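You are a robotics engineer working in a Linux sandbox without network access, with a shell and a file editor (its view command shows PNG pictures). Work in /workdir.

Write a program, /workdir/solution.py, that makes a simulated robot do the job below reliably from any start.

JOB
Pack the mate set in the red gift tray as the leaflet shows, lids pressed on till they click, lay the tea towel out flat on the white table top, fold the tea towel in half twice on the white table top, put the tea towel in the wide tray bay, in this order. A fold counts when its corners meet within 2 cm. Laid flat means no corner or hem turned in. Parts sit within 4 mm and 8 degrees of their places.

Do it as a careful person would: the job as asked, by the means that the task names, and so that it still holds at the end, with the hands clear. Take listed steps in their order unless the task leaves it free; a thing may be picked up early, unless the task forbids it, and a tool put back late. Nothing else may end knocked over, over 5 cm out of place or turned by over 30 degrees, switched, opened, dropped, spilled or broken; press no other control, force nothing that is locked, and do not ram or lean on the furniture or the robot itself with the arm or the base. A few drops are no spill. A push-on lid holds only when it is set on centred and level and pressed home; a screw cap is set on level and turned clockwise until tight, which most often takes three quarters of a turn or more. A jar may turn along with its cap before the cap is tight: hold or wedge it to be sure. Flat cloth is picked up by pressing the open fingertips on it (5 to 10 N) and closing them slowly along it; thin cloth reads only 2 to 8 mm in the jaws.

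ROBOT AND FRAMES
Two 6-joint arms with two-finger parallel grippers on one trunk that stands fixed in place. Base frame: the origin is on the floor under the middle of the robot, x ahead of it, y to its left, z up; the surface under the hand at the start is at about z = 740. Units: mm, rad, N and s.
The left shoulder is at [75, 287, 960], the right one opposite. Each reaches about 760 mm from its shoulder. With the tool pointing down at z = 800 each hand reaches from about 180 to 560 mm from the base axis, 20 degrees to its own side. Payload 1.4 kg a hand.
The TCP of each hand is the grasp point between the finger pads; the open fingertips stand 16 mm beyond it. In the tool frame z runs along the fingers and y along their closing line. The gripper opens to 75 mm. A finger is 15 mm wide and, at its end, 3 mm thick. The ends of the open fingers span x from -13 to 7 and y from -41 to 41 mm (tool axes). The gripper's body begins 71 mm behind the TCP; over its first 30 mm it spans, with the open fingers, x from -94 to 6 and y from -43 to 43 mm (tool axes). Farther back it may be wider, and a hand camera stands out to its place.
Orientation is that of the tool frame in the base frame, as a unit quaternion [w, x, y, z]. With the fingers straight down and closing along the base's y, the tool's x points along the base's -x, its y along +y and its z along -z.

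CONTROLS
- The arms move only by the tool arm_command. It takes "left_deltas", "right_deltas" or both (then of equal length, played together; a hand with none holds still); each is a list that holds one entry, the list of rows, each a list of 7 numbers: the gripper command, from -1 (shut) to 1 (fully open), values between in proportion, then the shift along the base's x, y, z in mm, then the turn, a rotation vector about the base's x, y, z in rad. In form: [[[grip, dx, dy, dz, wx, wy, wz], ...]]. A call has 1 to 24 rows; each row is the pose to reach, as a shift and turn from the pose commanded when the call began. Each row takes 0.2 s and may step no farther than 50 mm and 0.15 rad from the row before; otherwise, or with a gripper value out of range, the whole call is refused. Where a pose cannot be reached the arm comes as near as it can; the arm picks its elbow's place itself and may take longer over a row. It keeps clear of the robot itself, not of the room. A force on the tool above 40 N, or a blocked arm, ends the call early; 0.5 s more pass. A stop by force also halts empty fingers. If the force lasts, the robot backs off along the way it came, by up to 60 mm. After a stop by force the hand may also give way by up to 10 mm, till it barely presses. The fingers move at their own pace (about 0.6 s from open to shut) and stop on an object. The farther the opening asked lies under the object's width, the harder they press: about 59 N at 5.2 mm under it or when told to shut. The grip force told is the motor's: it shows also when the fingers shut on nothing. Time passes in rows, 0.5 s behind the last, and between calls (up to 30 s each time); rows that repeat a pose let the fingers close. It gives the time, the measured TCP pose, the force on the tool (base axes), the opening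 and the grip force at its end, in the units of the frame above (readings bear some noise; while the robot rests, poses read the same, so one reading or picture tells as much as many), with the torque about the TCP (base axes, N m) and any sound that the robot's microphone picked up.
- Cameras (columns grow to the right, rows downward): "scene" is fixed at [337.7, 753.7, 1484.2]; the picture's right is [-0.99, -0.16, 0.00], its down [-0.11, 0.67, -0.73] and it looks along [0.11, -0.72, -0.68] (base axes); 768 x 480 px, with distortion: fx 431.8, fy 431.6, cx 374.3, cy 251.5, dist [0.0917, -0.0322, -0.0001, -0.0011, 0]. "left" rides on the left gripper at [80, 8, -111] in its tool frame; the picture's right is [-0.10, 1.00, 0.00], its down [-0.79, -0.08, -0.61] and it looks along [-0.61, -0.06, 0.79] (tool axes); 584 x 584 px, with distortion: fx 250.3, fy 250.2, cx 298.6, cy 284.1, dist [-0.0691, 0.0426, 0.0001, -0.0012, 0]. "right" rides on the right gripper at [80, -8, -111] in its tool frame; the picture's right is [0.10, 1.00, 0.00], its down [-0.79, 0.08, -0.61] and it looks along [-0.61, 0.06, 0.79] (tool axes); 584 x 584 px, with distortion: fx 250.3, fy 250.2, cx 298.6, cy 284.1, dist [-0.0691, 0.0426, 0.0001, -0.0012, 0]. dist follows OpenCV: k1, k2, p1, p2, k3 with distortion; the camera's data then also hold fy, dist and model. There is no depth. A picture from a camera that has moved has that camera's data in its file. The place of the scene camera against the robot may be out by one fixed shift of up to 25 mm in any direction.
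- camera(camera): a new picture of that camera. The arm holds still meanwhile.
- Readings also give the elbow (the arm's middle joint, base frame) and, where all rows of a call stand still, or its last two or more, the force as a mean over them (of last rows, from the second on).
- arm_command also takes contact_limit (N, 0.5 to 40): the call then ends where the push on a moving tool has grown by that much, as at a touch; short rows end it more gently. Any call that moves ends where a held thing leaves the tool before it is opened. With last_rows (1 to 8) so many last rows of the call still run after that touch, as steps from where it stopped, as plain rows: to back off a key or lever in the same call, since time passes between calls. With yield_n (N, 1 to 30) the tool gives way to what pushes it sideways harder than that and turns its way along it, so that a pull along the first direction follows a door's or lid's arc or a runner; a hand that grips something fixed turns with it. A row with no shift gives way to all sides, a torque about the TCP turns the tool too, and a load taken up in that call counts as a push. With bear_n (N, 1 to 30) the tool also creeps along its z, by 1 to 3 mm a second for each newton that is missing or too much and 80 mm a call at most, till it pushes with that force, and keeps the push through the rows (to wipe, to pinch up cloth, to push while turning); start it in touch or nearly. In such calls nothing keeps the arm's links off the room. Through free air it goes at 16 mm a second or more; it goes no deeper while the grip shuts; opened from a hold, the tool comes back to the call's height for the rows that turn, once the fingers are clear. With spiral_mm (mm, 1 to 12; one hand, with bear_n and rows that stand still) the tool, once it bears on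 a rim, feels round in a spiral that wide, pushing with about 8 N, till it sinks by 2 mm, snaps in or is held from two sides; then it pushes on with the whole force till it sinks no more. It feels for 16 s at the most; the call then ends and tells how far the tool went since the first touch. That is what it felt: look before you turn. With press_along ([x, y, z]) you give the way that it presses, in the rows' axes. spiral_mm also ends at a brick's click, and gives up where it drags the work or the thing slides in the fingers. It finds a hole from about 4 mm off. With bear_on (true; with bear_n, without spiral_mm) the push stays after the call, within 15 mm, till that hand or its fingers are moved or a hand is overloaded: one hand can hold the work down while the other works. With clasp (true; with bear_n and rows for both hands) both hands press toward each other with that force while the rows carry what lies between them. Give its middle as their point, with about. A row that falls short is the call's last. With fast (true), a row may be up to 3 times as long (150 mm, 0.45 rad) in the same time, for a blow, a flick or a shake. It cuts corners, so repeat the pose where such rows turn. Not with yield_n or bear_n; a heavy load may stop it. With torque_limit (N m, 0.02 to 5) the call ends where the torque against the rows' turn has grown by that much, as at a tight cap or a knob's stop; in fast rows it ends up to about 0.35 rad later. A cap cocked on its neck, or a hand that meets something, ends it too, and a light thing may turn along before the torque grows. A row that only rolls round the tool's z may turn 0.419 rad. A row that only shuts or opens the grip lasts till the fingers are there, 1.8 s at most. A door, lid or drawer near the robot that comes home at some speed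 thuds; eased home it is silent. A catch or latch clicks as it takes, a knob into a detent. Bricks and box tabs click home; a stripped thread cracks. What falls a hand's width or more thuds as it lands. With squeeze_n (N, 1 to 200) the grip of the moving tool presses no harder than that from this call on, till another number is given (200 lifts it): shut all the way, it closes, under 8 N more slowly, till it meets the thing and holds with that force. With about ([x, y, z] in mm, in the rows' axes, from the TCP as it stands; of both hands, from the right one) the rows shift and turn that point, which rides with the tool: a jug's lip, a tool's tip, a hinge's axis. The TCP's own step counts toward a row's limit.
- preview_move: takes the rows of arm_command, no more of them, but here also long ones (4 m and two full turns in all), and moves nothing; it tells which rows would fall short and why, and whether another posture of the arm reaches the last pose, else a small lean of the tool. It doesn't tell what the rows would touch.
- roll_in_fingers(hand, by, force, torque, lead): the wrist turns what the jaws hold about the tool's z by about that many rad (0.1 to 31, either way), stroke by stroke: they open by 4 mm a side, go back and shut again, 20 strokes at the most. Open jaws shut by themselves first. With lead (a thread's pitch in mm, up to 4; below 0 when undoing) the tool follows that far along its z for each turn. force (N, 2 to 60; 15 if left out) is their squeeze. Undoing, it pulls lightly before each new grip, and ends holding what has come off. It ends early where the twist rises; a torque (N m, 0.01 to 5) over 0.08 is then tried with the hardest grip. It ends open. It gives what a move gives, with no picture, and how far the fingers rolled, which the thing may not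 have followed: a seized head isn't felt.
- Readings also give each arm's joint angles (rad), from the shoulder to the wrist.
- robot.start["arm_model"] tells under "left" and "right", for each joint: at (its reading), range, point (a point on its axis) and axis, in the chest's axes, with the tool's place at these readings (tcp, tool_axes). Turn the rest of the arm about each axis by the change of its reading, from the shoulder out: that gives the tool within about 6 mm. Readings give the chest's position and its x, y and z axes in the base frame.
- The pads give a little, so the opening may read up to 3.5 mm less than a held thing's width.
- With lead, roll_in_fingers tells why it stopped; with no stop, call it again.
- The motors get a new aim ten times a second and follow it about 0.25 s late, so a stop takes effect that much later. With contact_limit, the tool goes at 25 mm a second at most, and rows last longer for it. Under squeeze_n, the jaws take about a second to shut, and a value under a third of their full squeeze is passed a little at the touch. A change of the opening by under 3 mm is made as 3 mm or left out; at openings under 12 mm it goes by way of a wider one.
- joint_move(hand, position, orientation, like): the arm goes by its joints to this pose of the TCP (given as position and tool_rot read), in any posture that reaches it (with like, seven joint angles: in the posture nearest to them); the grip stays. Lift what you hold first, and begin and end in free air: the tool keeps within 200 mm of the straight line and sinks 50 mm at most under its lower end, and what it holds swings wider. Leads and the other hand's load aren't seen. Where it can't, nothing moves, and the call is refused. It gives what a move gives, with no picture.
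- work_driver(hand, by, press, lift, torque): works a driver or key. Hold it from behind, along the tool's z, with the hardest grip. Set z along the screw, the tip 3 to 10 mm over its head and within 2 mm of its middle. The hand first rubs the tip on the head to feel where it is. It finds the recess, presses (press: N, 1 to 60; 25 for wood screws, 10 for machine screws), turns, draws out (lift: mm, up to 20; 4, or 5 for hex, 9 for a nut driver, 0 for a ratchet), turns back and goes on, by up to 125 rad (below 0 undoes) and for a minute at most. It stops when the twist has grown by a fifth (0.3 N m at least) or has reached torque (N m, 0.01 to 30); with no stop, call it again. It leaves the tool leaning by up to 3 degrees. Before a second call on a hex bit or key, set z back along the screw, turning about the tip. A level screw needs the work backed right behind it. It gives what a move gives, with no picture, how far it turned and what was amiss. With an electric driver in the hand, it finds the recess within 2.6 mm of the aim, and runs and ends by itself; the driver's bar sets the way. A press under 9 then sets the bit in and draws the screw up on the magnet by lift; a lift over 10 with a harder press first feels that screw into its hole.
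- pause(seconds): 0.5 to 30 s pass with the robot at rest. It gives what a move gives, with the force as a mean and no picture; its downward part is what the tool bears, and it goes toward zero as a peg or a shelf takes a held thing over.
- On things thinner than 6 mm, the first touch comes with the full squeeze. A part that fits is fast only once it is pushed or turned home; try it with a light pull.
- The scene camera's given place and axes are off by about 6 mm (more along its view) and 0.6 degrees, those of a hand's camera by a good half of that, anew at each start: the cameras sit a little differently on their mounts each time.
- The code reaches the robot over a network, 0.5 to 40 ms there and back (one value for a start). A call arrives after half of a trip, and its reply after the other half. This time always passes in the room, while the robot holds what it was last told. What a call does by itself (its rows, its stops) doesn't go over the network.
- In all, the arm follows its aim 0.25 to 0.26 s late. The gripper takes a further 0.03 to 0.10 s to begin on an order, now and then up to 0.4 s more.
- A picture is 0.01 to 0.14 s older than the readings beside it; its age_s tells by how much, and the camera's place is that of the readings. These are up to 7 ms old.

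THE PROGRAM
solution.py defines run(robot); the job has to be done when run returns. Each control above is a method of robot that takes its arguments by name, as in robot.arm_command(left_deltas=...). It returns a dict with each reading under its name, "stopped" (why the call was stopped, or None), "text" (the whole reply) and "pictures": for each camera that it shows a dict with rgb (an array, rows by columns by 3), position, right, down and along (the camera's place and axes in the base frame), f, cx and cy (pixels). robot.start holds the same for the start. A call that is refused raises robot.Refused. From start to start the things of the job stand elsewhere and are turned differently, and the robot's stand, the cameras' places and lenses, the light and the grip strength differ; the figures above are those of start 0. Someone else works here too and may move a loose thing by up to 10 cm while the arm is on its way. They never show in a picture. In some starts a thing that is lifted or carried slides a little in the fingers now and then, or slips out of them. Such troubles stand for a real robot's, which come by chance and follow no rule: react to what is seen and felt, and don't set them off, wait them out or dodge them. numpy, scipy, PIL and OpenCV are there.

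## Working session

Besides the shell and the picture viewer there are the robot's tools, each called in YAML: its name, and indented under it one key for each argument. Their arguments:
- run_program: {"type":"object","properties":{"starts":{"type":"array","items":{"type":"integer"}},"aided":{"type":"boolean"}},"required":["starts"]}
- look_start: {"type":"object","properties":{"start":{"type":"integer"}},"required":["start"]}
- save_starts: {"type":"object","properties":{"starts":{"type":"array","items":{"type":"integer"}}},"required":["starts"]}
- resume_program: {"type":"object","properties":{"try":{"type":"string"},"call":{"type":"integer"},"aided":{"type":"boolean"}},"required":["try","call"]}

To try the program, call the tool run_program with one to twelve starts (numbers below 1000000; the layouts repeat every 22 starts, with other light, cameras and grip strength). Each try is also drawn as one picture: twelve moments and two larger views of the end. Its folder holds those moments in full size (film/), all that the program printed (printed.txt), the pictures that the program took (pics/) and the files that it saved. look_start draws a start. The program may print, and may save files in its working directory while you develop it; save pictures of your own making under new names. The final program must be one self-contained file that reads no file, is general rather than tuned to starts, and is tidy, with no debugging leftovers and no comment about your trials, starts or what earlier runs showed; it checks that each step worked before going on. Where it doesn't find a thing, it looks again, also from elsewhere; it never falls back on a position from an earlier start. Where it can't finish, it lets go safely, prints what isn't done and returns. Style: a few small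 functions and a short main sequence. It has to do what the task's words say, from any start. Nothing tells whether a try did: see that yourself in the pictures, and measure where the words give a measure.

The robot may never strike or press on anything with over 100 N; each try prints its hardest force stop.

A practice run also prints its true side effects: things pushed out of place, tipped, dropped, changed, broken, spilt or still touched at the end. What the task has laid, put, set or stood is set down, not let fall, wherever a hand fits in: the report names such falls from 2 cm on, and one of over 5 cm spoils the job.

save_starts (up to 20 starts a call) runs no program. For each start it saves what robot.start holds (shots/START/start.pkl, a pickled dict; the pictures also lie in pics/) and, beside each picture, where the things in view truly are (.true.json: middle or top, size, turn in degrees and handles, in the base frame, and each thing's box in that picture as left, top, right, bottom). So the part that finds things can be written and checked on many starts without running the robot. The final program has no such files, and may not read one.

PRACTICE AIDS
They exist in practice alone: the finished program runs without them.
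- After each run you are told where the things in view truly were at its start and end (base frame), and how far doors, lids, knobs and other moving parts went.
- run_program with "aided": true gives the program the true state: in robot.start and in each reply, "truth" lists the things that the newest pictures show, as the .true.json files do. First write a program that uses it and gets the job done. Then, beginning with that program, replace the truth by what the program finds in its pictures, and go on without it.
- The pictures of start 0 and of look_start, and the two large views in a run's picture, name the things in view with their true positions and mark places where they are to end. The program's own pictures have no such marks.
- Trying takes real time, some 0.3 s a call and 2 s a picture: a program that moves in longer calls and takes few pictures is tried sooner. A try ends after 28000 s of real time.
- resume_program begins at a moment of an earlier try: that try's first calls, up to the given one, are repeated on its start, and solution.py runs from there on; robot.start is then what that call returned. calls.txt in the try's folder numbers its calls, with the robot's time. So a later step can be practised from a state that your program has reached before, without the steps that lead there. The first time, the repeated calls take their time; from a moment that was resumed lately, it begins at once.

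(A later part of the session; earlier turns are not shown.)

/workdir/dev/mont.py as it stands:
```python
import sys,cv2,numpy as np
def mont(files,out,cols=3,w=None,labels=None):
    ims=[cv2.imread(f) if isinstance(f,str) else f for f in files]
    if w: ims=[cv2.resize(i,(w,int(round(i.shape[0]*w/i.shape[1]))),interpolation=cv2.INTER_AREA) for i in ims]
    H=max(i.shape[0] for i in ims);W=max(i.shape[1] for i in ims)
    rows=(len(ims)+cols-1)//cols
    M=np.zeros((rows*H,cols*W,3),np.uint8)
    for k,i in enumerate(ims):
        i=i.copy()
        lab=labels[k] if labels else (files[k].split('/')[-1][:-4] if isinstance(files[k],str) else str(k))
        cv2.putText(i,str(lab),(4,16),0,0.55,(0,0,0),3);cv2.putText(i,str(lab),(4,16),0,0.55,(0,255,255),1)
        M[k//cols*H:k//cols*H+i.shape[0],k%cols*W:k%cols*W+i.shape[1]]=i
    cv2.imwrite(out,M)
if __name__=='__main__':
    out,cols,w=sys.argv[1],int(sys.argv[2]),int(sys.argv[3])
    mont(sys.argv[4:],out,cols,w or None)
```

View /workdir/v/a.png

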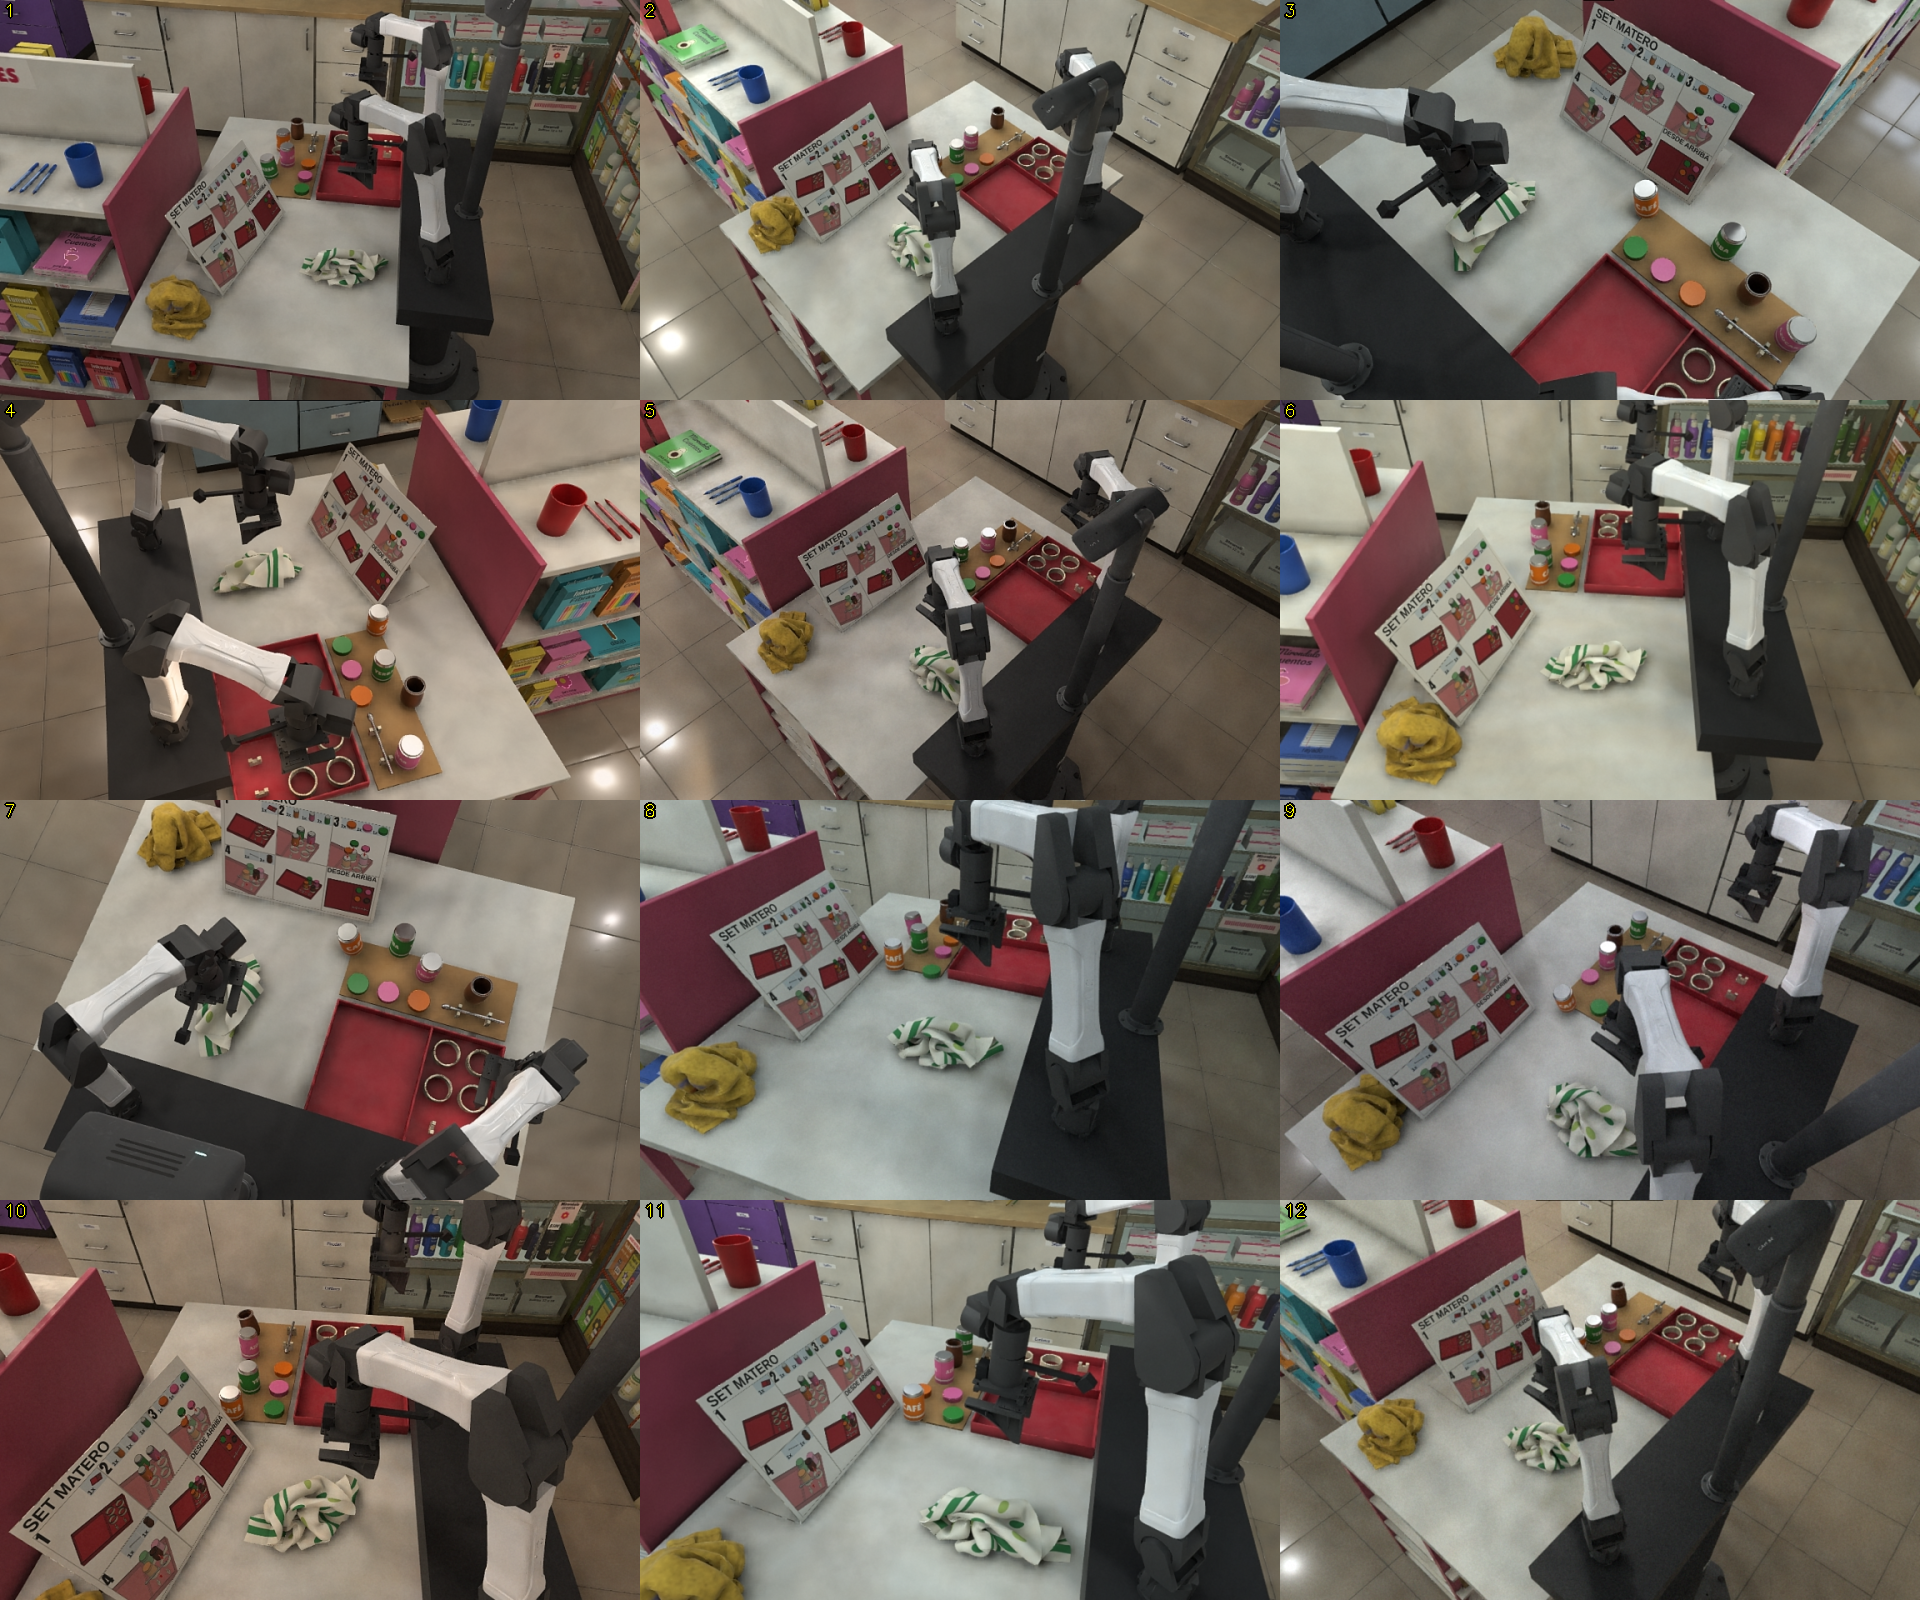

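View /workdir/v/b.png

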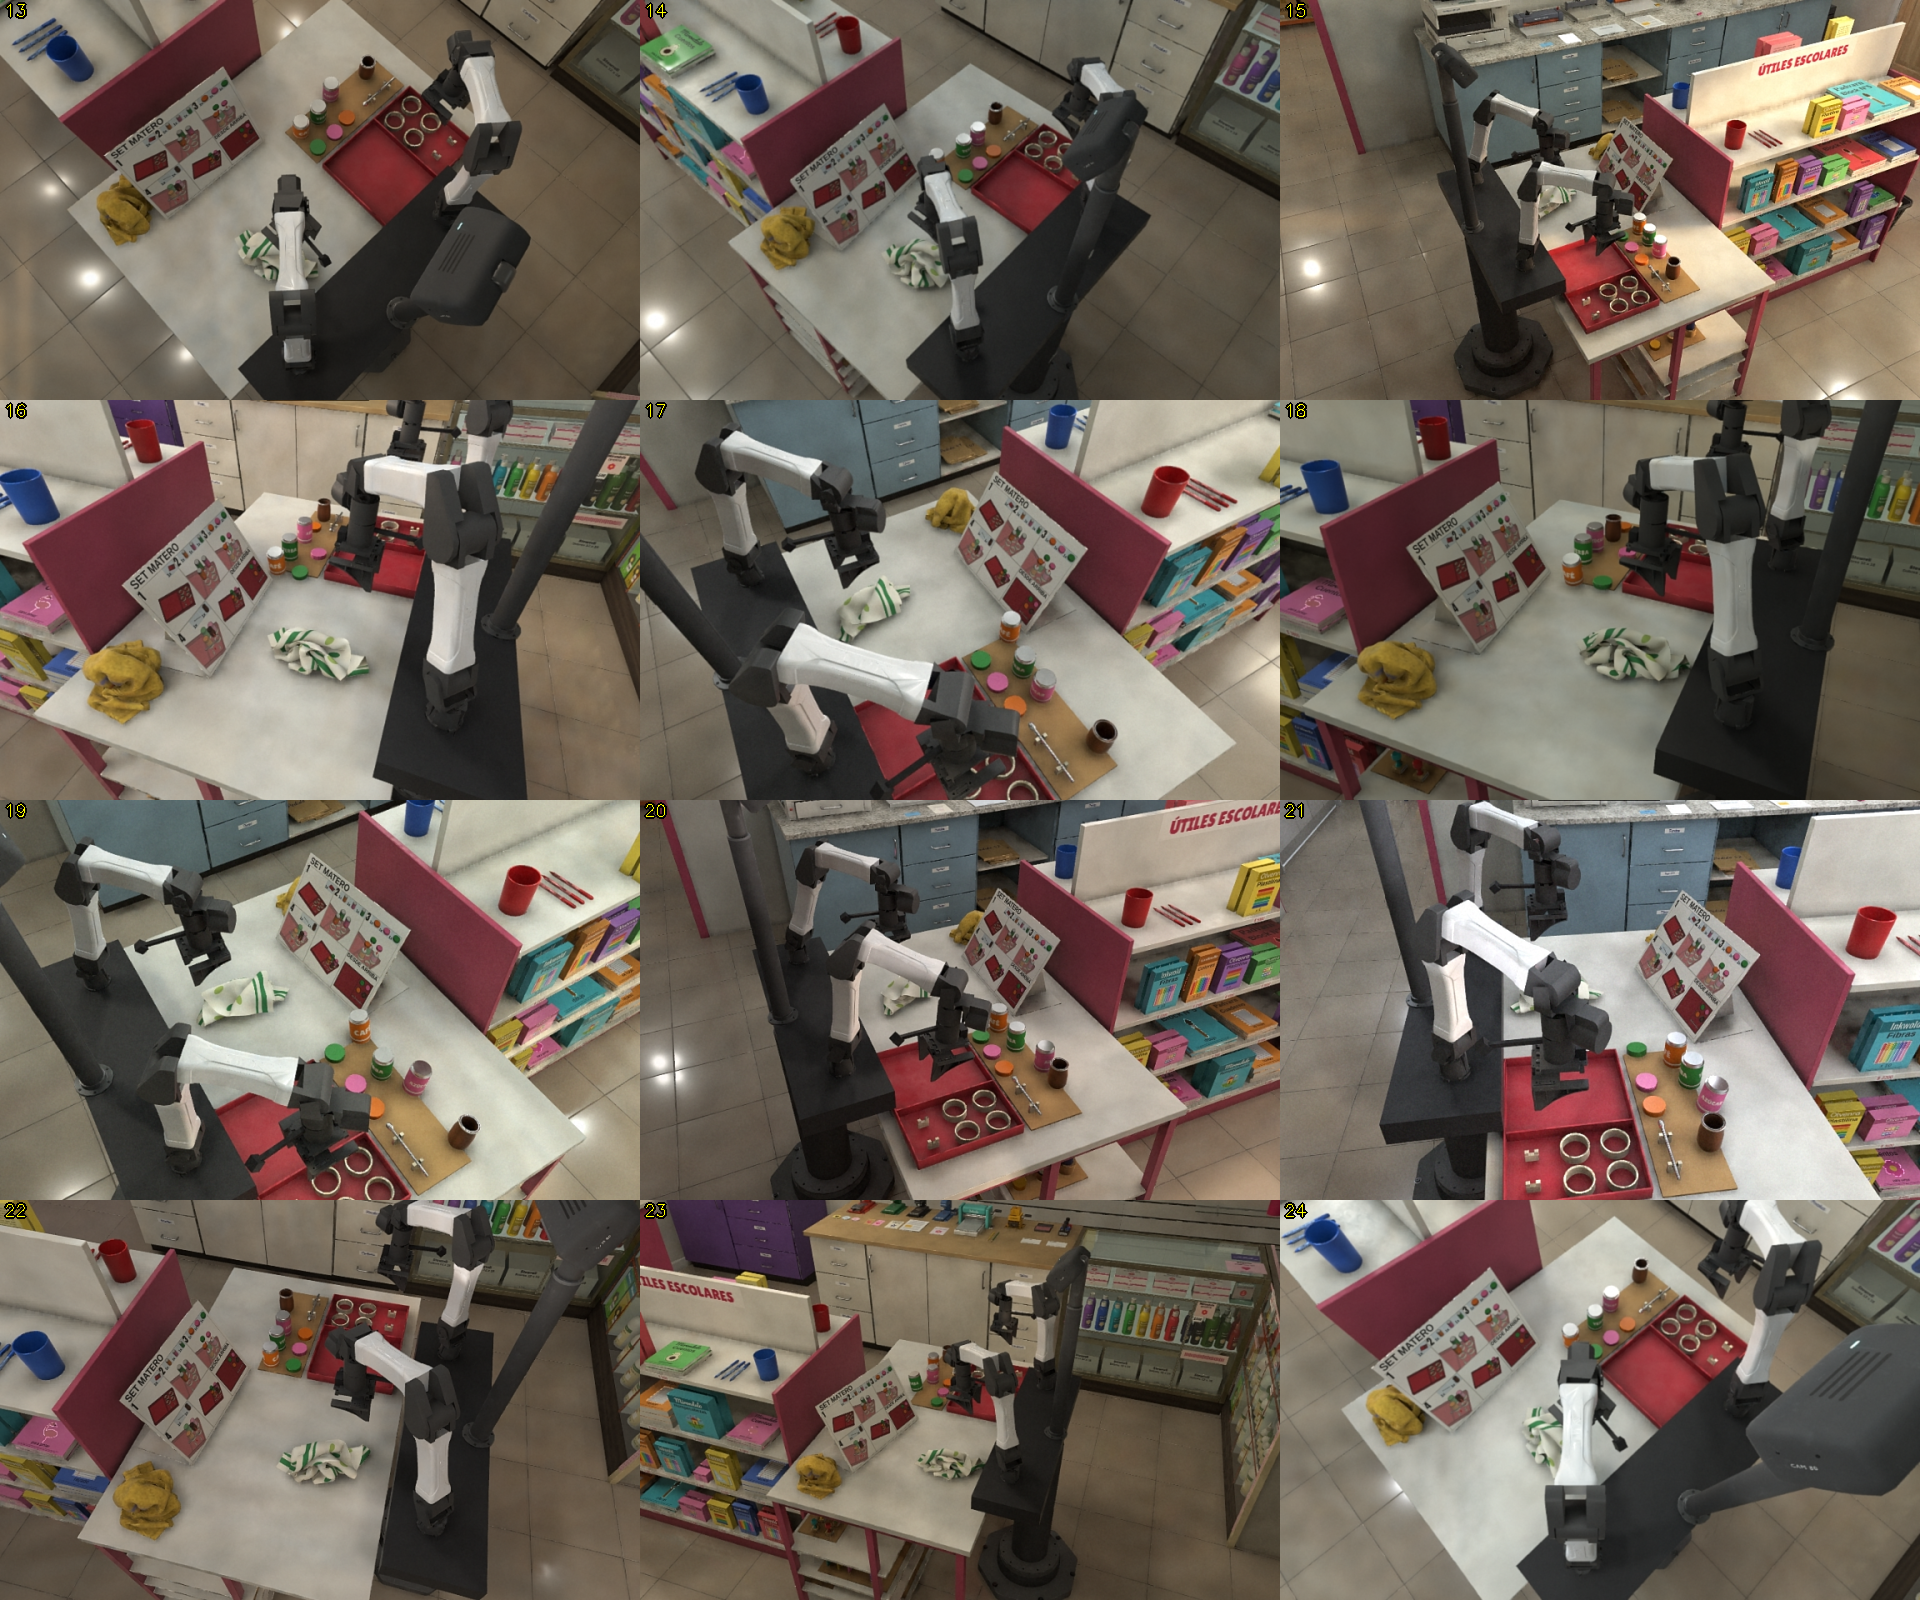

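```bash
cd /workdir; cat > dev/sum2.py <<'E'
import json,pickle,numpy as np
for i in range(40):
    T={}
    for c in ('scene','left','right'):
        for t in json.load(open(f'shots/{i}/pics/000_{c}.true.json'))['things']: T[t['name']]=t
    t=T['tea towel'];c=np.array(t['centre']);c[2]=740
    print(i,t['centre'],(np.array(t['own_corners'])-c).astype(int).tolist(),T['red gift tray']['centre'],T['red gift tray']['yaw'])
E
python3 dev/sum2.py; python3 -c "
import cv2
a=cv2.imread('shots/7/pics/000_scene.png')[0:160,250:490]
b=cv2.imread('shots/3/pics/000_scene.png')[0:250,320:590]
a=cv2.resize(a,None,fx=4,fy=4,interpolation=cv2.INTER_CUBIC);b=cv2.resize(b,None,fx=3.5,fy=3.5,interpolation=cv2.INTER_CUBIC)
import sys;sys.path.append('dev')
from mont import *
mont([a,b],'v/a.png',2)
"
```

```text
0 [382.0, 142.0, 766.0] [[-25, -21, 1], [130, 41, 1], [68, -49, 9], [-124, -81, 1]] [360.0, -390.0, 757.0] -90.0
1 [335.0, 210.0, 766.0] [[-11, -24, 1], [128, 24, 1], [69, -60, 19], [-122, -50, 1]] [310.0, -340.0, 757.0] -90.0
2 [377.0, 155.0, 764.0] [[-17, -11, 1], [143, -23, 1], [44, -78, 1], [-141, -14, 1]] [310.0, -340.0, 757.0] -90.0
3 [360.0, 95.0, 769.0] [[-25, -22, 1], [136, -5, 1], [53, -68, 42], [-138, -48, 1]] [310.0, -390.0, 757.0] -90.0
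4 [365.0, 202.0, 764.0] [[-31, -2, 1], [133, 1, 1], [47, -71, 1], [-159, -8, 1]] [310.0, -290.0, 757.0] -90.0
5 [332.0, 164.0, 763.0] [[-25, -14, 1], [139, -2, 1], [55, -72, 30], [-128, -27, 1]] [310.0, -340.0, 757.0] -90.0
6 [408.0, 182.0, 765.0] [[-16, -16, 1], [137, 16, 1], [60, -64, 16], [-135, -49, 1]] [310.0, -340.0, 757.0] -90.0
7 [388.0, 191.0, 763.0] [[-20, -17, 1], [137, -16, 1], [46, -77, 9], [-166, 20, 2]] [310.0, -290.0, 757.0] -90.0
8 [377.0, 111.0, 766.0] [[-9, -26, 1], [136, 7, 1], [58, -68, 22], [-138, -49, 1]] [310.0, -390.0, 757.0] -90.0
9 [350.0, 132.0, 766.0] [[-24, -10, 1], [132, -19, 1], [35, -91, 1], [-138, -31, 1]] [310.0, -340.0, 757.0] -90.0
10 [400.0, 82.0, 764.0] [[-7, -20, 1], [119, 69, 1], [89, -39, 1], [-114, -81, 1]] [310.0, -390.0, 757.0] -90.0
11 [351.0, 199.0, 766.0] [[-28, -14, 1], [135, -2, 1], [48, -78, 15], [-171, 16, 1]] [310.0, -290.0, 757.0] -90.0
12 [409.0, 132.0, 764.0] [[-10, -20, 1], [123, 58, 1], [80, -56, 1], [-110, -79, 1]] [310.0, -390.0, 757.0] -90.0
13 [346.0, 151.0, 764.0] [[-13, -23, 1], [131, 46, 1], [72, -48, 10], [-115, -73, 1]] [310.0, -390.0, 757.0] -90.0
14 [384.0, 158.0, 764.0] [[-24, -14, 1], [131, 51, 1], [66, -31, 1], [-159, -50, 1]] [310.0, -390.0, 757.0] -90.0
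15 [364.0, 148.0, 765.0] [[-12, -27, 1], [128, 48, 1], [71, -43, 8], [-101, -89, 1]] [310.0, -390.0, 757.0] -90.0
16 [387.0, 150.0, 763.0] [[-25, -10, 1], [141, -28, 1], [36, -81, 1], [-147, -3, 1]] [310.0, -390.0, 757.0] -90.0
17 [343.0, 123.0, 765.0] [[-20, -20, 1], [138, 33, 1], [63, -62, 6], [-142, -44, 1]] [310.0, -390.0, 757.0] -90.0
18 [344.0, 97.0, 764.0] [[-18, -5, 1], [137, -13, 1], [49, -78, 10], [-143, -10, 1]] [310.0, -390.0, 757.0] -90.0
19 [408.0, 121.0, 766.0] [[-31, -15, 1], [133, -30, 1], [48, -84, 1], [-150, 8, 1]] [310.0, -390.0, 757.0] -90.0
20 [397.0, 107.0, 767.0] [[-16, -27, 1], [120, 45, 1], [59, -51, 6], [-126, -69, 1]] [310.0, -390.0, 757.0] -90.0
21 [337.0, 114.0, 765.0] [[-22, -17, 1], [140, 14, 1], [67, -63, 1], [-138, -54, 1]] [310.0, -390.0, 757.0] -90.0
22 [382.0, 142.0, 766.0] [[-25, -21, 1], [130, 41, 1], [68, -49, 9], [-124, -81, 1]] [360.0, -390.0, 757.0] -90.0
23 [335.0, 210.0, 766.0] [[-11, -24, 1], [127, 24, 1], [69, -60, 19], [-122, -50, 1]] [310.0, -340.0, 757.0] -90.0
24 [377.0, 155.0, 764.0] [[-17, -11, 1], [143, -23, 1], [44, -78, 1], [-141, -14, 1]] [310.0, -340.0, 757.0] -90.0
25 [360.0, 95.0, 769.0] [[-25, -22, 1], [136, -5, 1], [53, -68, 42], [-138, -48, 1]] [310.0, -390.0, 757.0] -90.0
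26 [365.0, 202.0, 764.0] [[-31, -2, 1], [133, 1, 1], [47, -71, 1], [-159, -8, 1]] [310.0, -290.0, 757.0] -90.0
27 [332.0, 164.0, 763.0] [[-25, -14, 1], [139, -2, 1], [55, -72, 30], [-128, -27, 1]] [310.0, -340.0, 757.0] -90.0
28 [408.0, 182.0, 765.0] [[-16, -16, 1], [137, 16, 1], [60, -64, 16], [-135, -49, 1]] [310.0, -340.0, 757.0] -90.0
29 [388.0, 191.0, 763.0] [[-20, -17, 1], [137, -16, 1], [46, -77, 9], [-166, 20, 2]] [310.0, -290.0, 757.0] -90.0
30 [377.0, 111.0, 766.0] [[-9, -26, 1], [136, 7, 1], [58, -68, 22], [-138, -49, 1]] [310.0, -390.0, 757.0] -90.0
31 [350.0, 132.0, 766.0] [[-24, -10, 1], [132, -19, 1], [35, -91, 1], [-138, -31, 1]] [310.0, -340.0, 757.0] -90.0
32 [400.0, 82.0, 764.0] [[-7, -20, 1], [119, 69, 1], [89, -39, 1], [-114, -81, 1]] [310.0, -390.0, 757.0] -90.0
33 [351.0, 199.0, 766.0] [[-28, -14, 1], [135, -2, 1], [48, -77, 15], [-171, 17, 1]] [310.0, -290.0, 757.0] -90.0
34 [409.0, 132.0, 764.0] [[-10, -20, 1], [123, 58, 1], [80, -56, 1], [-110, -79, 1]] [310.0, -390.0, 757.0] -90.0
35 [346.0, 151.0, 764.0] [[-13, -23, 1], [131, 46, 1], [72, -48, 10], [-115, -73, 1]] [310.0, -390.0, 757.0] -90.0
36 [384.0, 158.0, 764.0] [[-24, -14, 1], [131, 51, 1], [66, -31, 1], [-159, -50, 1]] [310.0, -390.0, 757.0] -90.0
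37 [364.0, 148.0, 765.0] [[-12, -27, 1], [128, 48, 1], [71, -43, 8], [-101, -89, 1]] [310.0, -390.0, 757.0] -90.0
38 [387.0, 150.0, 763.0] [[-25, -10, 1], [141, -28, 1], [36, -81, 1], [-147, -3, 1]] [310.0, -390.0, 757.0] -90.0
39 [343.0, 123.0, 765.0] [[-20, -20, 1], [138, 33, 1], [63, -62, 6], [-142, -44, 1]] [310.0, -390.0, 757.0] -90.0
```

View /workdir/v/a.png

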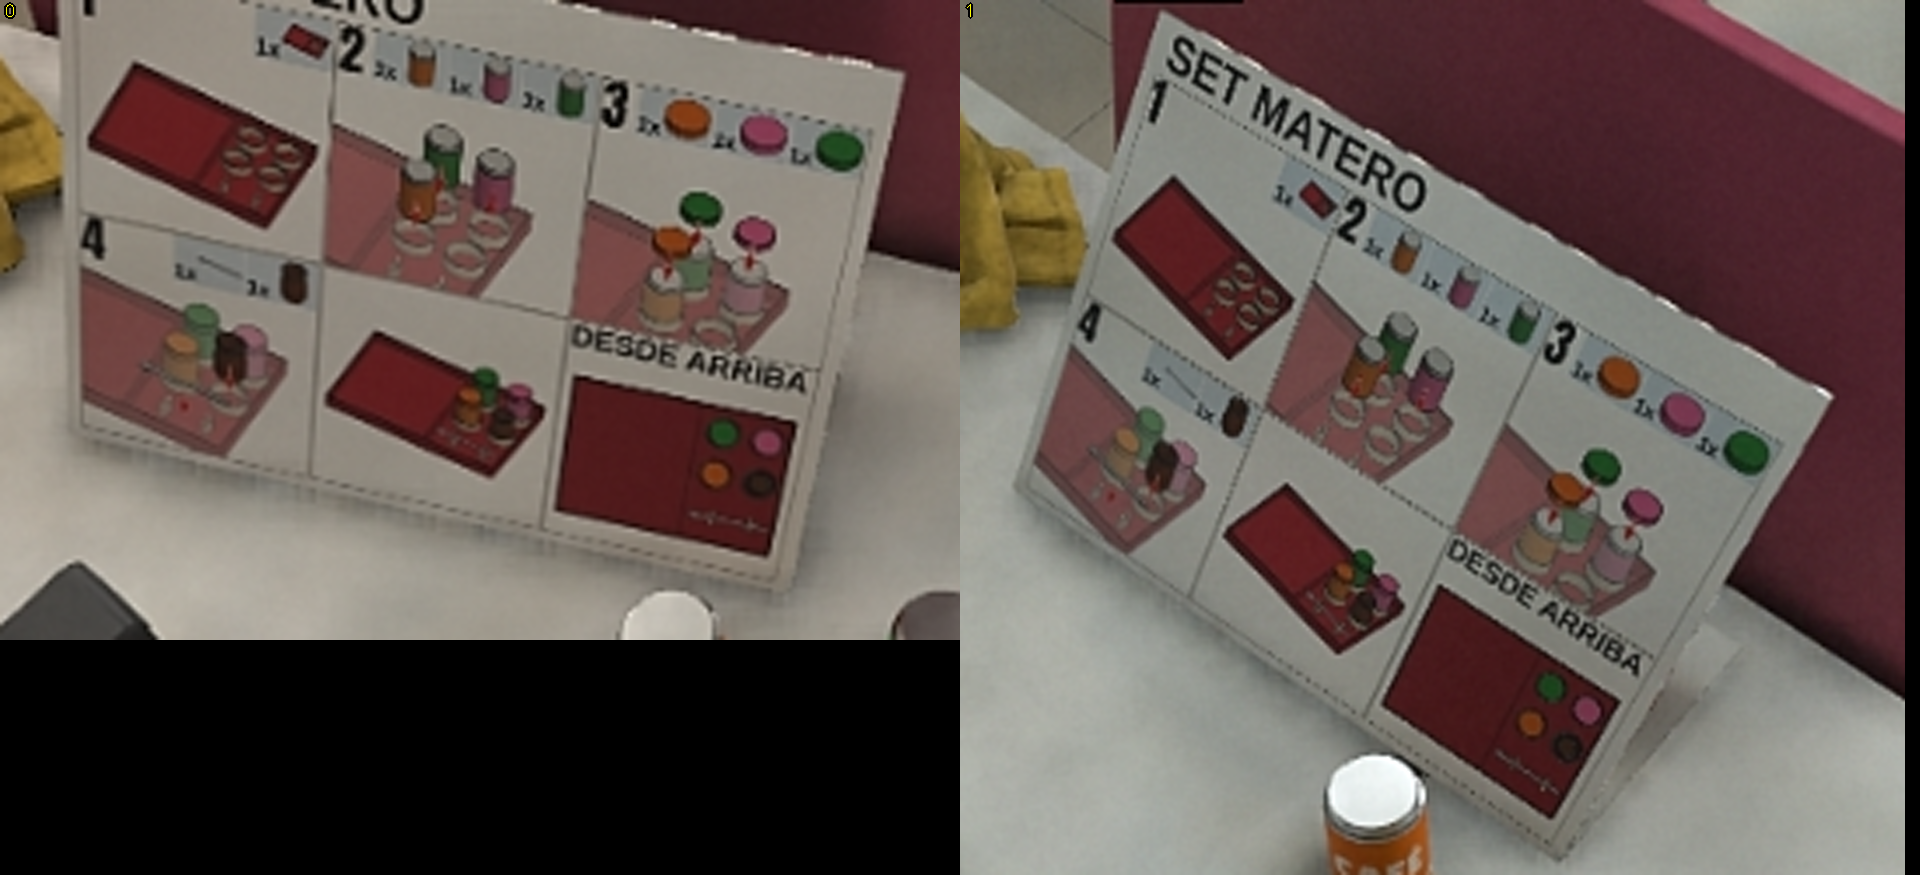

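```bash
cd /workdir; cat > dev/lib0.py <<'E'
import time, pickle, numpy as np, cv2
from scipy.spatial.transform import Rotation as Rot
np.set_printoptions(precision=2, suppress=True, linewidth=200)
DOWN=np.diag([-1.,1,-1])
def quat(q): return Rot.from_quat([q[1],q[2],q[3],q[0]]).as_matrix()
def ori(yaw=0,tilt=0,roll=0):
    return Rot.from_euler('z',yaw,degrees=True).as_matrix()@Rot.from_euler('y',-tilt,degrees=True).as_matrix()@DOWN@Rot.from_euler('z',roll,degrees=True).as_matrix()
class R:
    def __init__(s,robot):
        s.r=robot;s.st=robot.start;s.log=[]
        s.cmd={h:[np.array(s.st[h+'_position'],float),quat(s.st[h+'_tool_rot'])] for h in('left','right')}
        s.g={h:(1. if s.st[h+'_opening']>60 else -1.) for h in ('left','right')}
    def pos(s,h): return np.array(s.st[h+'_position'])
    def rot(s,h): return quat(s.st[h+'_tool_rot'])
    def go(s,step=40,hold=0,verbose=True,**kw):
        T={h:kw.pop(h) for h in('left','right') if h in kw}
        n=1;D={}
        for h,t in T.items():
            p,Rm,g=(list(t)+[None,None])[:3]
            p=s.cmd[h][0] if p is None else np.array(p,float);Rm=s.cmd[h][1] if Rm is None else Rm
            if g is not None:s.g[h]=g
            d=p-s.cmd[h][0];w=Rot.from_matrix(Rm@s.cmd[h][1].T).as_rotvec()
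            D[h]=(d,w,p,Rm);n=max(n,int(np.ceil(np.linalg.norm(d)/step)),int(np.ceil(np.linalg.norm(w)/0.14)))
        k=0;t0=time.time();ts=s.st['time_s']
        N=n+hold
        while k<N:
            m=min(24,N-k)
            a={h+'_deltas':[[[s.g[h]]+list(map(float,np.r_[d,w]*(min(k+i+1,n)-min(k,n))/n)) for i in range(m)]] for h,(d,w,_,_) in D.items()}
            s.st=s.r.arm_command(**a,**kw);k+=m
            if s.st['stopped']:break
        for h,(d,w,p,Rm) in D.items():
            s.cmd[h]=[p,Rm] if not s.st['stopped'] else [s.pos(h),Rm]
            if verbose:print(f"{h} t={s.st['time_s']:.1f} ({s.st['time_s']-ts:.1f}s sim, {time.time()-t0:.1f}s real) cmd",p,'err',s.pos(h)-p,'rot',np.degrees(Rot.from_matrix(s.rot(h)@Rm.T).as_rotvec()),'F',s.st[h+'_wrist_force'],'op',s.st[h+'_opening'],s.st['stopped'] or '')
        extra=[l for l in s.st['text'].split('\n') if not l.startswith(('left_','right_','chest','time_s'))]
        if extra and verbose:print('   ',extra)
        return s.st
    def pic(s,c,name=None):
        t0=time.time()
        r=s.r.camera(camera=c);p=r['pictures'][c];rgb=np.array(p['rgb'])
        s.log.append(dict(name=name,cam=c,pic={k:(np.array(p[k]) if k=='rgb' else p[k]) for k in p.keys()},st={k:v for k,v in s.st.items() if k not in('pictures',)},truth=r.get('truth')))
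        print('pic',len(s.log)-1,c,name,f'{time.time()-t0:.1f}s real')
        return p
    def towel(s):
        tr=s.log[-1]['truth']
        return tr
    def save(s): pickle.dump(s.log,open('log.pkl','wb'))
E
cat dev/lib0.py > solution.py; cat >> solution.py <<'E'
def run(robot):
    r=R(robot)
    print(robot.start.keys()); print(robot.start.get('truth'))
    print([a for a in dir(robot) if not a.startswith('_')])
    st=r.go(right=([300,-500,950],ori()))
    print(st.keys(),st['text'],type(st['pictures']),list(st['pictures'].keys()))
    r.pic('right','a')
    print(r.log[-1]['truth'])
    print(robot.camera(camera='right').keys())
    r.go(right=([420,-500,930],ori(0,-25)));r.pic('right','b')
    r.go(right=([400,-380,1000],ori(0,-25)));r.pic('right','c')
    r.go(right=([400,-500,830],ori(0,0)));r.pic('right','d')
    r.go(right=([300,-500,810],ori(0,0)));r.pic('right','e')
    r.go(right=([300,-500,830],ori(-80,0)));r.pic('right','f')
    r.go(right=([480,-450,900],ori(-20,0)));r.pic('right','g')
    r.go(right=([560,-500,830],ori(-20,20)));r.pic('right','h')
    r.go(right=([560,-300,900],ori(0,15)));r.pic('right','i')
    r.go(right=([300,-400,950],ori(0,0)));r.pic('right','j')
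    r.go(left=([520,150,960],ori(0,10)));r.pic('left','leaf')
    r.go(left=([590,30,900],ori(0,10)));r.pic('left','leaf')
    r.go(left=([380,150,950],ori(0,-20)));r.pic('left','towel')
    r.go(left=([380,150,870],ori(0,-20)));r.pic('left','towel')
    r.go(left=([300,350,950],ori(0,0)));r.pic('scene','towel')
    print(robot.preview_move(left_deltas=[[[1,400,0,0,0,0,0]]])['text'])
    r.save()
E
```

```text
(no output)
```

run_program:
  starts: [0]
  aided: true

```text
start 0: the program ran to its end; ended at 22 s after 32 calls; force stops 0; side effects: none; picture: runs/003_start0/film.png
truly, at the start (base frame, mm): green yerba tin middle [650.0, -295.0, 789.0], turned -90.0 degrees; pink sugar tin middle [650.0, -375.0, 789.0], turned -90.0 degrees; orange coffee tin middle [650.0, -215.0, 789.0], turned -90.0 degrees; wooden mate cup middle [675.0, -500.0, 785.0], turned 43.0 degrees; steel drinking straw middle [567.0, -509.0, 770.0], turned -90.0 degrees; green tin lid middle [568.0, -215.0, 754.0], turned -90.0 degrees; pink tin lid middle [568.0, -295.0, 754.0], turned -90.0 degrees; orange tin lid middle [568.0, -375.0, 754.0], turned -90.0 degrees; tea towel middle [382.0, 142.0, 766.0], its own corners [[357.0, 121.0, 741.0], [512.0, 183.0, 741.0], [450.0, 93.0, 749.0], [258.0, 61.0, 741.0]], 17% lying open; white table top top [570.0, -90.0, 740.0], turned -90.0 degrees; wide tray bay top [360.0, -301.0, 745.0], turned -90.0 degrees; red gift tray middle [360.0, -390.0, 757.0], turned -90.0 degrees; mate set board middle [610.0, -390.0, 758.0], turned -90.0 degrees
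truly, at the end (base frame, mm): green yerba tin middle [650.0, -295.0, 789.0], turned -90.0 degrees; pink sugar tin middle [650.0, -375.0, 789.0], turned -90.0 degrees; orange coffee tin middle [650.0, -215.0, 789.0], turned -90.0 degrees; wooden mate cup middle [675.0, -500.0, 785.0], turned 43.0 degrees; steel drinking straw middle [567.0, -509.0, 770.0], turned -90.0 degrees; green tin lid middle [568.0, -215.0, 754.0], turned -90.0 degrees; pink tin lid middle [568.0, -295.0, 754.0], turned -90.0 degrees; orange tin lid middle [568.0, -375.0, 754.0], turned -90.0 degrees; tea towel middle [382.0, 142.0, 766.0], its own corners [[357.0, 121.0, 741.0], [512.0, 183.0, 741.0], [450.0, 93.0, 749.0], [258.0, 61.0, 741.0]], 17% lying open; white table top top [570.0, -90.0, 740.0], turned -90.0 degrees; wide tray bay top [350.0, -310.0, 745.0], turned -102.0 degrees; red gift tray middle [331.0, -397.0, 757.0], turned -102.0 degrees; mate set board middle [610.0, -390.0, 758.0], turned -90.0 degrees
]
pic 6 right g 1.1s real
right t=11.7 (1.1s sim, 0.6s real) cmd [ 560. -500.  830.] err [-44.4 -88.1 -35.8] rot [ -5.51 -12.18   0.22] F [-0.7, 0.9, 1.5] op 75.1 
    ["right joints allow a turn about the tool's z of: [2.269, -1.92]"]
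pic 7 right h 1.3s real
right t=13.4 (1.7s sim, 0.9s real) cmd [ 560. -300.  900.] err [-42.6 -90.8 -47.8] rot [ -0.24 -13.24   0.08] F [3.6, -0.1, -2.4] op 75.1 
    ["right joints allow a turn about the tool's z of: [2.269, -1.92]"]
pic 8 right i 0.9s real
right t=15.5 (2.1s sim, 1.2s real) cmd [ 300. -400.  950.] err [-43.3 -91.7 -45.6] rot [ -0.69 -12.97  -0.11] F [2.9, -2.3, 0.6] op 75.1 
    ["right joints allow a turn about the tool's z of: [2.967, -1.222]"]
pic 9 right j 0.9s real
left t=17.5 (2.0s sim, 1.0s real) cmd [520. 150. 960.] err [-12.4 -12.2   6.7] rot [-1.72 -2.63 -0.04] F [-7.6, 2.6, -4.1] op 75.1 
    ['left hand out of reach, approached as far as the arm can: row 7 (row 7: joint 4 at its end (1 is at the shoulder); short by 26.0 mm and 0.017 rad)', "left joints allow a turn about the tool's z of: [2.443, -1.745]"]
pic 10 left leaf 1.2s real
left t=18.2 (0.7s sim, 0.4s real) cmd [590.  30. 900.] err [-72.8 101.9  63.9] rot [-2.28 -4.14 -0.2 ] F [-5.3, 2.3, -2.5] op 75.1 
    ['left hand out of reach, approached as far as the arm can: row 1 (row 1: joint 4 at its end (1 is at the shoulder); short by 29.0 mm and 0.0 rad)', "left joints allow a turn about the tool's z of: [2.443, -1.745]"]
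pic 11 left leaf 0.8s real
left t=19.5 (1.3s sim, 0.7s real) cmd [380. 150. 950.] err [31.9 39.1 28.3] rot [ -0.11 -18.05   0.02] F [4.9, -1.9, 2.5] op 75.1 
    ['left hand out of reach, approached as far as the arm can: row 4 (row 4: joint 4 at its end (1 is at the shoulder); short by 34.0 mm and 0.087 rad)', "left joints allow a turn about the tool's z of: [2.443, -1.745]"]
pic 12 left towel 0.8s real
left t=20.4 (0.9s sim, 0.5s real) cmd [380. 150. 870.] err [28.  40.  32.6] rot [  0.11 -17.36  -0.02] F [0.9, -1.3, 1.0] op 75.1 
    ["left joints allow a turn about the tool's z of: [2.443, -1.745]"]
pic 13 left towel 0.8s real
left t=22.2 (1.8s sim, 1.0s real) cmd [300. 350. 950.] err [28.4 41.6 31.6] rot [ -0.12 -16.68   0.12] F [2.1, -0.3, 1.6] op 75.1 
    ["left joints allow a turn about the tool's z of: [1.745, -2.443]"]
pic 14 scene towel 0.9s real
left hand would fall short: row 1 (row 1: joint 4 at its end (1 is at the shoulder); short by 181.0 mm and 0.0 rad; no clear posture reaches the last pose from here)
```

```bash
cd /workdir; ls runs/003_start0 runs/003_start0/*/ | head -70; cut -c1-700 runs/003_start0/printed.txt | head -60; head -8 runs/003_start0/calls.txt
```

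```text
runs/003_start0:
calls.txt
film
film.png
log.pkl
pics
printed.txt
solution.py

runs/003_start0/film/:
00_0s.png
01_0s.png
02_6s.png
03_6s.png
04_12s.png
05_12s.png
06_17s.png
07_17s.png
08_22s.png
09_22s.png
10_22s.png
11_22s.png

runs/003_start0/pics/:
000_left.json
000_left.png
000_right.json
000_right.png
000_scene.json
000_scene.png
002_right.json
002_right.png
003_right.json
003_right.png
005_right.json
005_right.png
007_right.json
007_right.png
009_right.json
009_right.png
012_right.json
012_right.png
014_right.json
014_right.png
016_right.json
016_right.png
019_right.json
019_right.png
021_right.json
021_right.png
023_right.json
023_right.png
026_left.json
026_left.png
028_left.json
028_left.png
030_left.json
030_left.png
032_left.json
032_left.png
034_scene.json
034_scene.png
dict_keys(['stopped', 'text', 'time_s', 'left_position', 'left_tool_rot', 'left_wrist_force', 'left_moment', 'left_opening', 'left_grasp_force', 'left_joint angles', 'left_elbow', 'right_position', 'right_tool_rot', 'right_wrist_force', 'right_moment', 'right_opening', 'right_grasp_force', 'right_joint angles', 'right_elbow', 'chest position', 'chest axes', 'truth', 'pictures', 'arm_model'])
[{'name': 'green yerba tin', 'centre': [650.0, -295.0, 789.0], 'size': [55.0, 55.0, 86.0], 'yaw': -90.0, 'tilt': 0, 'foot_top_z': [746.0, 831.0]}, {'name': 'pink sugar tin', 'centre': [650.0, -375.0, 789.0], 'size': [55.0, 55.0, 86.0], 'yaw': -90.0, 'tilt': 0, 'foot_top_z': [746.0, 831.0]}, {'name': 'orange coffee tin', 'centre': [650.0, -215.0, 789.0], 'size': [55.0, 55.0, 86.0], 'yaw': -90.0, 'tilt': 0, 'foot_top_z': [746.0, 831.0]}, {'name': 'wooden mate cup', 'centre': [675.0, -500.0, 785.0], 'size': [55.0, 52.0, 79.0], 'yaw': 43.0, 'tilt': 0, 'foot_top_z': [746.0, 825.0]}, {'name': 'steel drinking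 straw', 'centre': [567.0, -509.0, 770.0], 'size': [155.0, 15.0, 15.0], 'yaw': -90.0, 'tilt
['Refused', 'start']
right t=1.0 (1.0s sim, 0.6s real) cmd [ 300. -500.  950.] err [-4.4  0.7  1.3] rot [ 0.    0.57 -0.11] F [-3.5, 2.2, -1.7] op 75.1 
    ["right joints allow a turn about the tool's z of: [2.793, -1.396]"]
dict_keys(['stopped', 'text', 'time_s', 'left_position', 'left_tool_rot', 'left_wrist_force', 'left_moment', 'left_opening', 'left_grasp_force', 'left_joint angles', 'left_elbow', 'right_position', 'right_tool_rot', 'right_wrist_force', 'right_moment', 'right_opening', 'right_grasp_force', 'right_joint angles', 'right_elbow', "right joints allow a turn about the tool's z of", 'chest position', 'chest axes', 'truth', 'pictures']) time_s: 1.0
left_position: [253.5, 99.7, 1019.3]
left_tool_rot: [-0.001, 0.002, 1.0, -0.006]
left_wrist_force: [-0.7, -0.2, 0.0]
left_moment: [-0.01, -0.02, -0.01]
left_opening: 75.1
left_grasp_force: 0.1
left_joint angles: [0.696, 0.152, 0.0, 1.506, 1.477, 1.56, 0.693]
left_elbow: [105.8, 262.0, 1221.2]
right_position: [295.6, -499.3, 951.3]
right_tool_rot: [-0.005, 0.001, 1.0, 0.0]
right_wrist_force: [-3.5, 2.2, -1.7]
right_moment: [0.02, 0.08, 0.0]
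right_opening: 75.1
right_grasp_force: 0.0
right_joint angles: [-0.616, 0.284, 0.0, 1.614, 1.25, 1.576, -0.616]
right_elbow: [137.0, -354.0, 1213.1]
right joints allow a turn about the tool's z of: [2.793, -1.396]
chest position: [-0.1, -0.1, 959.9]
chest axes: [[1.0, 0.0, 0.0], [0.0, 1.0, 0.0], [0.0, 0.0, 1.0]] <class 'dict'> []
pic 0 right a 0.9s real
[{'name': 'green yerba tin', 'centre': [650.0, -295.0, 789.0], 'size': [55.0, 55.0, 86.0], 'yaw': -90.0, 'tilt': 0, 'foot_top_z': [746.0, 831.0]}, {'name': 'pink sugar tin', 'centre': [650.0, -375.0, 789.0], 'size': [55.0, 55.0, 86.0], 'yaw': -90.0, 'tilt': 0, 'foot_top_z': [746.0, 831.0]}, {'name': 'orange coffee tin', 'centre': [650.0, -215.0, 789.0], 'size': [55.0, 55.0, 86.0], 'yaw': -90.0, 'tilt': 0, 'foot_top_z': [746.0, 831.0]}, {'name': 'wooden mate cup', 'centre': [675.0, -500.0, 785.0], 'size': [55.0, 52.0, 79.0], 'yaw': 43.0, 'tilt': 0, 'foot_top_z': [746.0, 825.0]}, {'name': 'steel drinking straw', 'centre': [567.0, -509.0, 770.0], 'size': [155.0, 15.0, 15.0], 'yaw': -90.0, 'tilt
dict_keys(['stopped', 'text', 'taken', 'truth', 'pictures'])
right t=2.1 (1.1s sim, 0.6s real) cmd [ 420. -500.  930.] err [-62.4   1.5  11.1] rot [  0.14 -13.18   0.09] F [-3.3, 2.4, -1.2] op 75.1 
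    ['right hand out of reach, approached as far as the arm can: row 3 (row 3: joint 4 at its end (1 is at the shoulder); short by 31.0 mm and 0.105 rad)', "right joints allow a turn about the tool's z of: [0.175, -1.571]"]
pic 1 right b 0.8s real
right t=3.0 (0.9s sim, 0.5s real) cmd [ 400. -380. 1000.] err [-44.5 -91.6 -50. ] rot [ -0.2  -12.83   0.16] F [3.5, -1.9, 1.4] op 75.1 
    ['right hand out of reach, approached as far as the arm can: row 2 (row 2: joint 4 at its end (1 is at the shoulder); short by 36.0 mm and 0.0 rad)', "right joints allow a turn about the tool's z of: [2.618, -1.571]"]
pic 2 right c 0.7s real
right t=4.8 (1.8s sim, 0.9s real) cmd [ 400. -500.  830.] err [-44.6 -89.6 -38.5] rot [ -1.26 -13.1   -0.23] F [0.8, -0.1, 1.4] op 75.1 
    ["right joints allow a turn about the tool's z of: [2.967, -1.222]"]
pic 3 right d 1.2s real
right t=5.9 (1.1s sim, 0.8s real) cmd [ 300. -500.  810.] err [-25.3 -97.9 -35.5] rot [ -1.73 -17.38   0.12] F [4.7, -2.6, 3.7] op 75.1 
    ["right joints allow a turn about the tool's z of: [3.142, -1.047]"]
pic 4 right e 1.3s real
right t=8.4 (2.5s sim, 1.6s real) cmd [ 300. -500.  830.] err [-48.1 -83.1 -51.9] rot [-11.41  -1.98   4.45] F [-1.1, -0.5, -2.9] op 75.1 
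    ["right joints allow a turn about the tool's z of: [1.571, -2.618]"]
pic 5 right f 1.1s real
right t=10.6 (2.2s sim, 1.2s real) cmd [ 480. -450.  900.] err [-48.7 -90.1 -42.8] rot [ -5.18 -12.15  -0.65] F [-4.5, 2.5, -0.8] op 75.1 
    ["right joints allow a turn about the tool's z of: [2.269, -1.92]"]
pic 6 right g 1.1s real
right t=11.7 (1.1s sim, 0.6s real) cmd [ 560. -500.  830.] err [-44.4 -88.1 -35.8] rot [ -5.51 -12.18   0.22] F [-0.7, 0.9, 1.5] op 75.1 
    ["right joints allow a turn about the tool's z of: [2.269, -1.92]"]
pic 7 right h 1.3s real
right t=13.4 (1.7s sim, 0.9s real) cmd [ 560. -300.  900.] err [-42.6 -90.8 -47.8] rot [ -0.24 -13.24   0.08] F [3.6, -0.1, -2.4] op 75.1 
    ["right joints allow a turn about the tool's z of: [2.269, -1.92]"]
pic 8 right i 0.9s real
right t=15.5 (2.1s sim, 1.2s real) cmd [ 300. -400.  950.] err [-43.3 -91.7 -45.6] rot [ -0.69 -12.97  -0.11] F [2.9, -2.3, 0.6] op 75.1 
    ["right joints allow a turn about the tool's z of: [2.967, -1.222]"]
pic 9 right j 0.9s real
left t=17.5 (2.0s sim, 1.0s real) cmd [520. 150. 960.] err [-12.4 -12.2   6.7] rot [-1.72 -2.63 -0.04] F [-7.6, 2.6, -4.1] op 75.1 
    ['left hand out of reach, approached as far as the arm can: row 7 (row 7: joint 4 at its end (1 is at the shoulder); short by 26.0 mm and 0.017 rad)', "left joints allow a turn about the tool's z of: [2.443, -1.745]"]
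pic 10 left leaf 1.2s real
left t=18.2 (0.7s sim, 0.4s real) cmd [590.  30. 900.] err [-72.8 101.9  63.9] rot [-2.28 -4.14 -0.2 ] F [-5.3, 2.3, -2.5] op 75.1 
    ['left hand out of reach, approached as far as the arm can: row 1 (row 1: joint 4 at its end (1 is at the shoulder); short by 29.0 mm and 0.0 rad)', "left joints allow a turn about the tool's z of: [2.443, -1.745]"]
1 1.0 s arm_command
2 1.0 s camera
3 1.0 s camera
4 2.1 s arm_command
5 2.1 s camera
6 3.0 s arm_command
7 3.0 s camera
8 4.8 s arm_command
```

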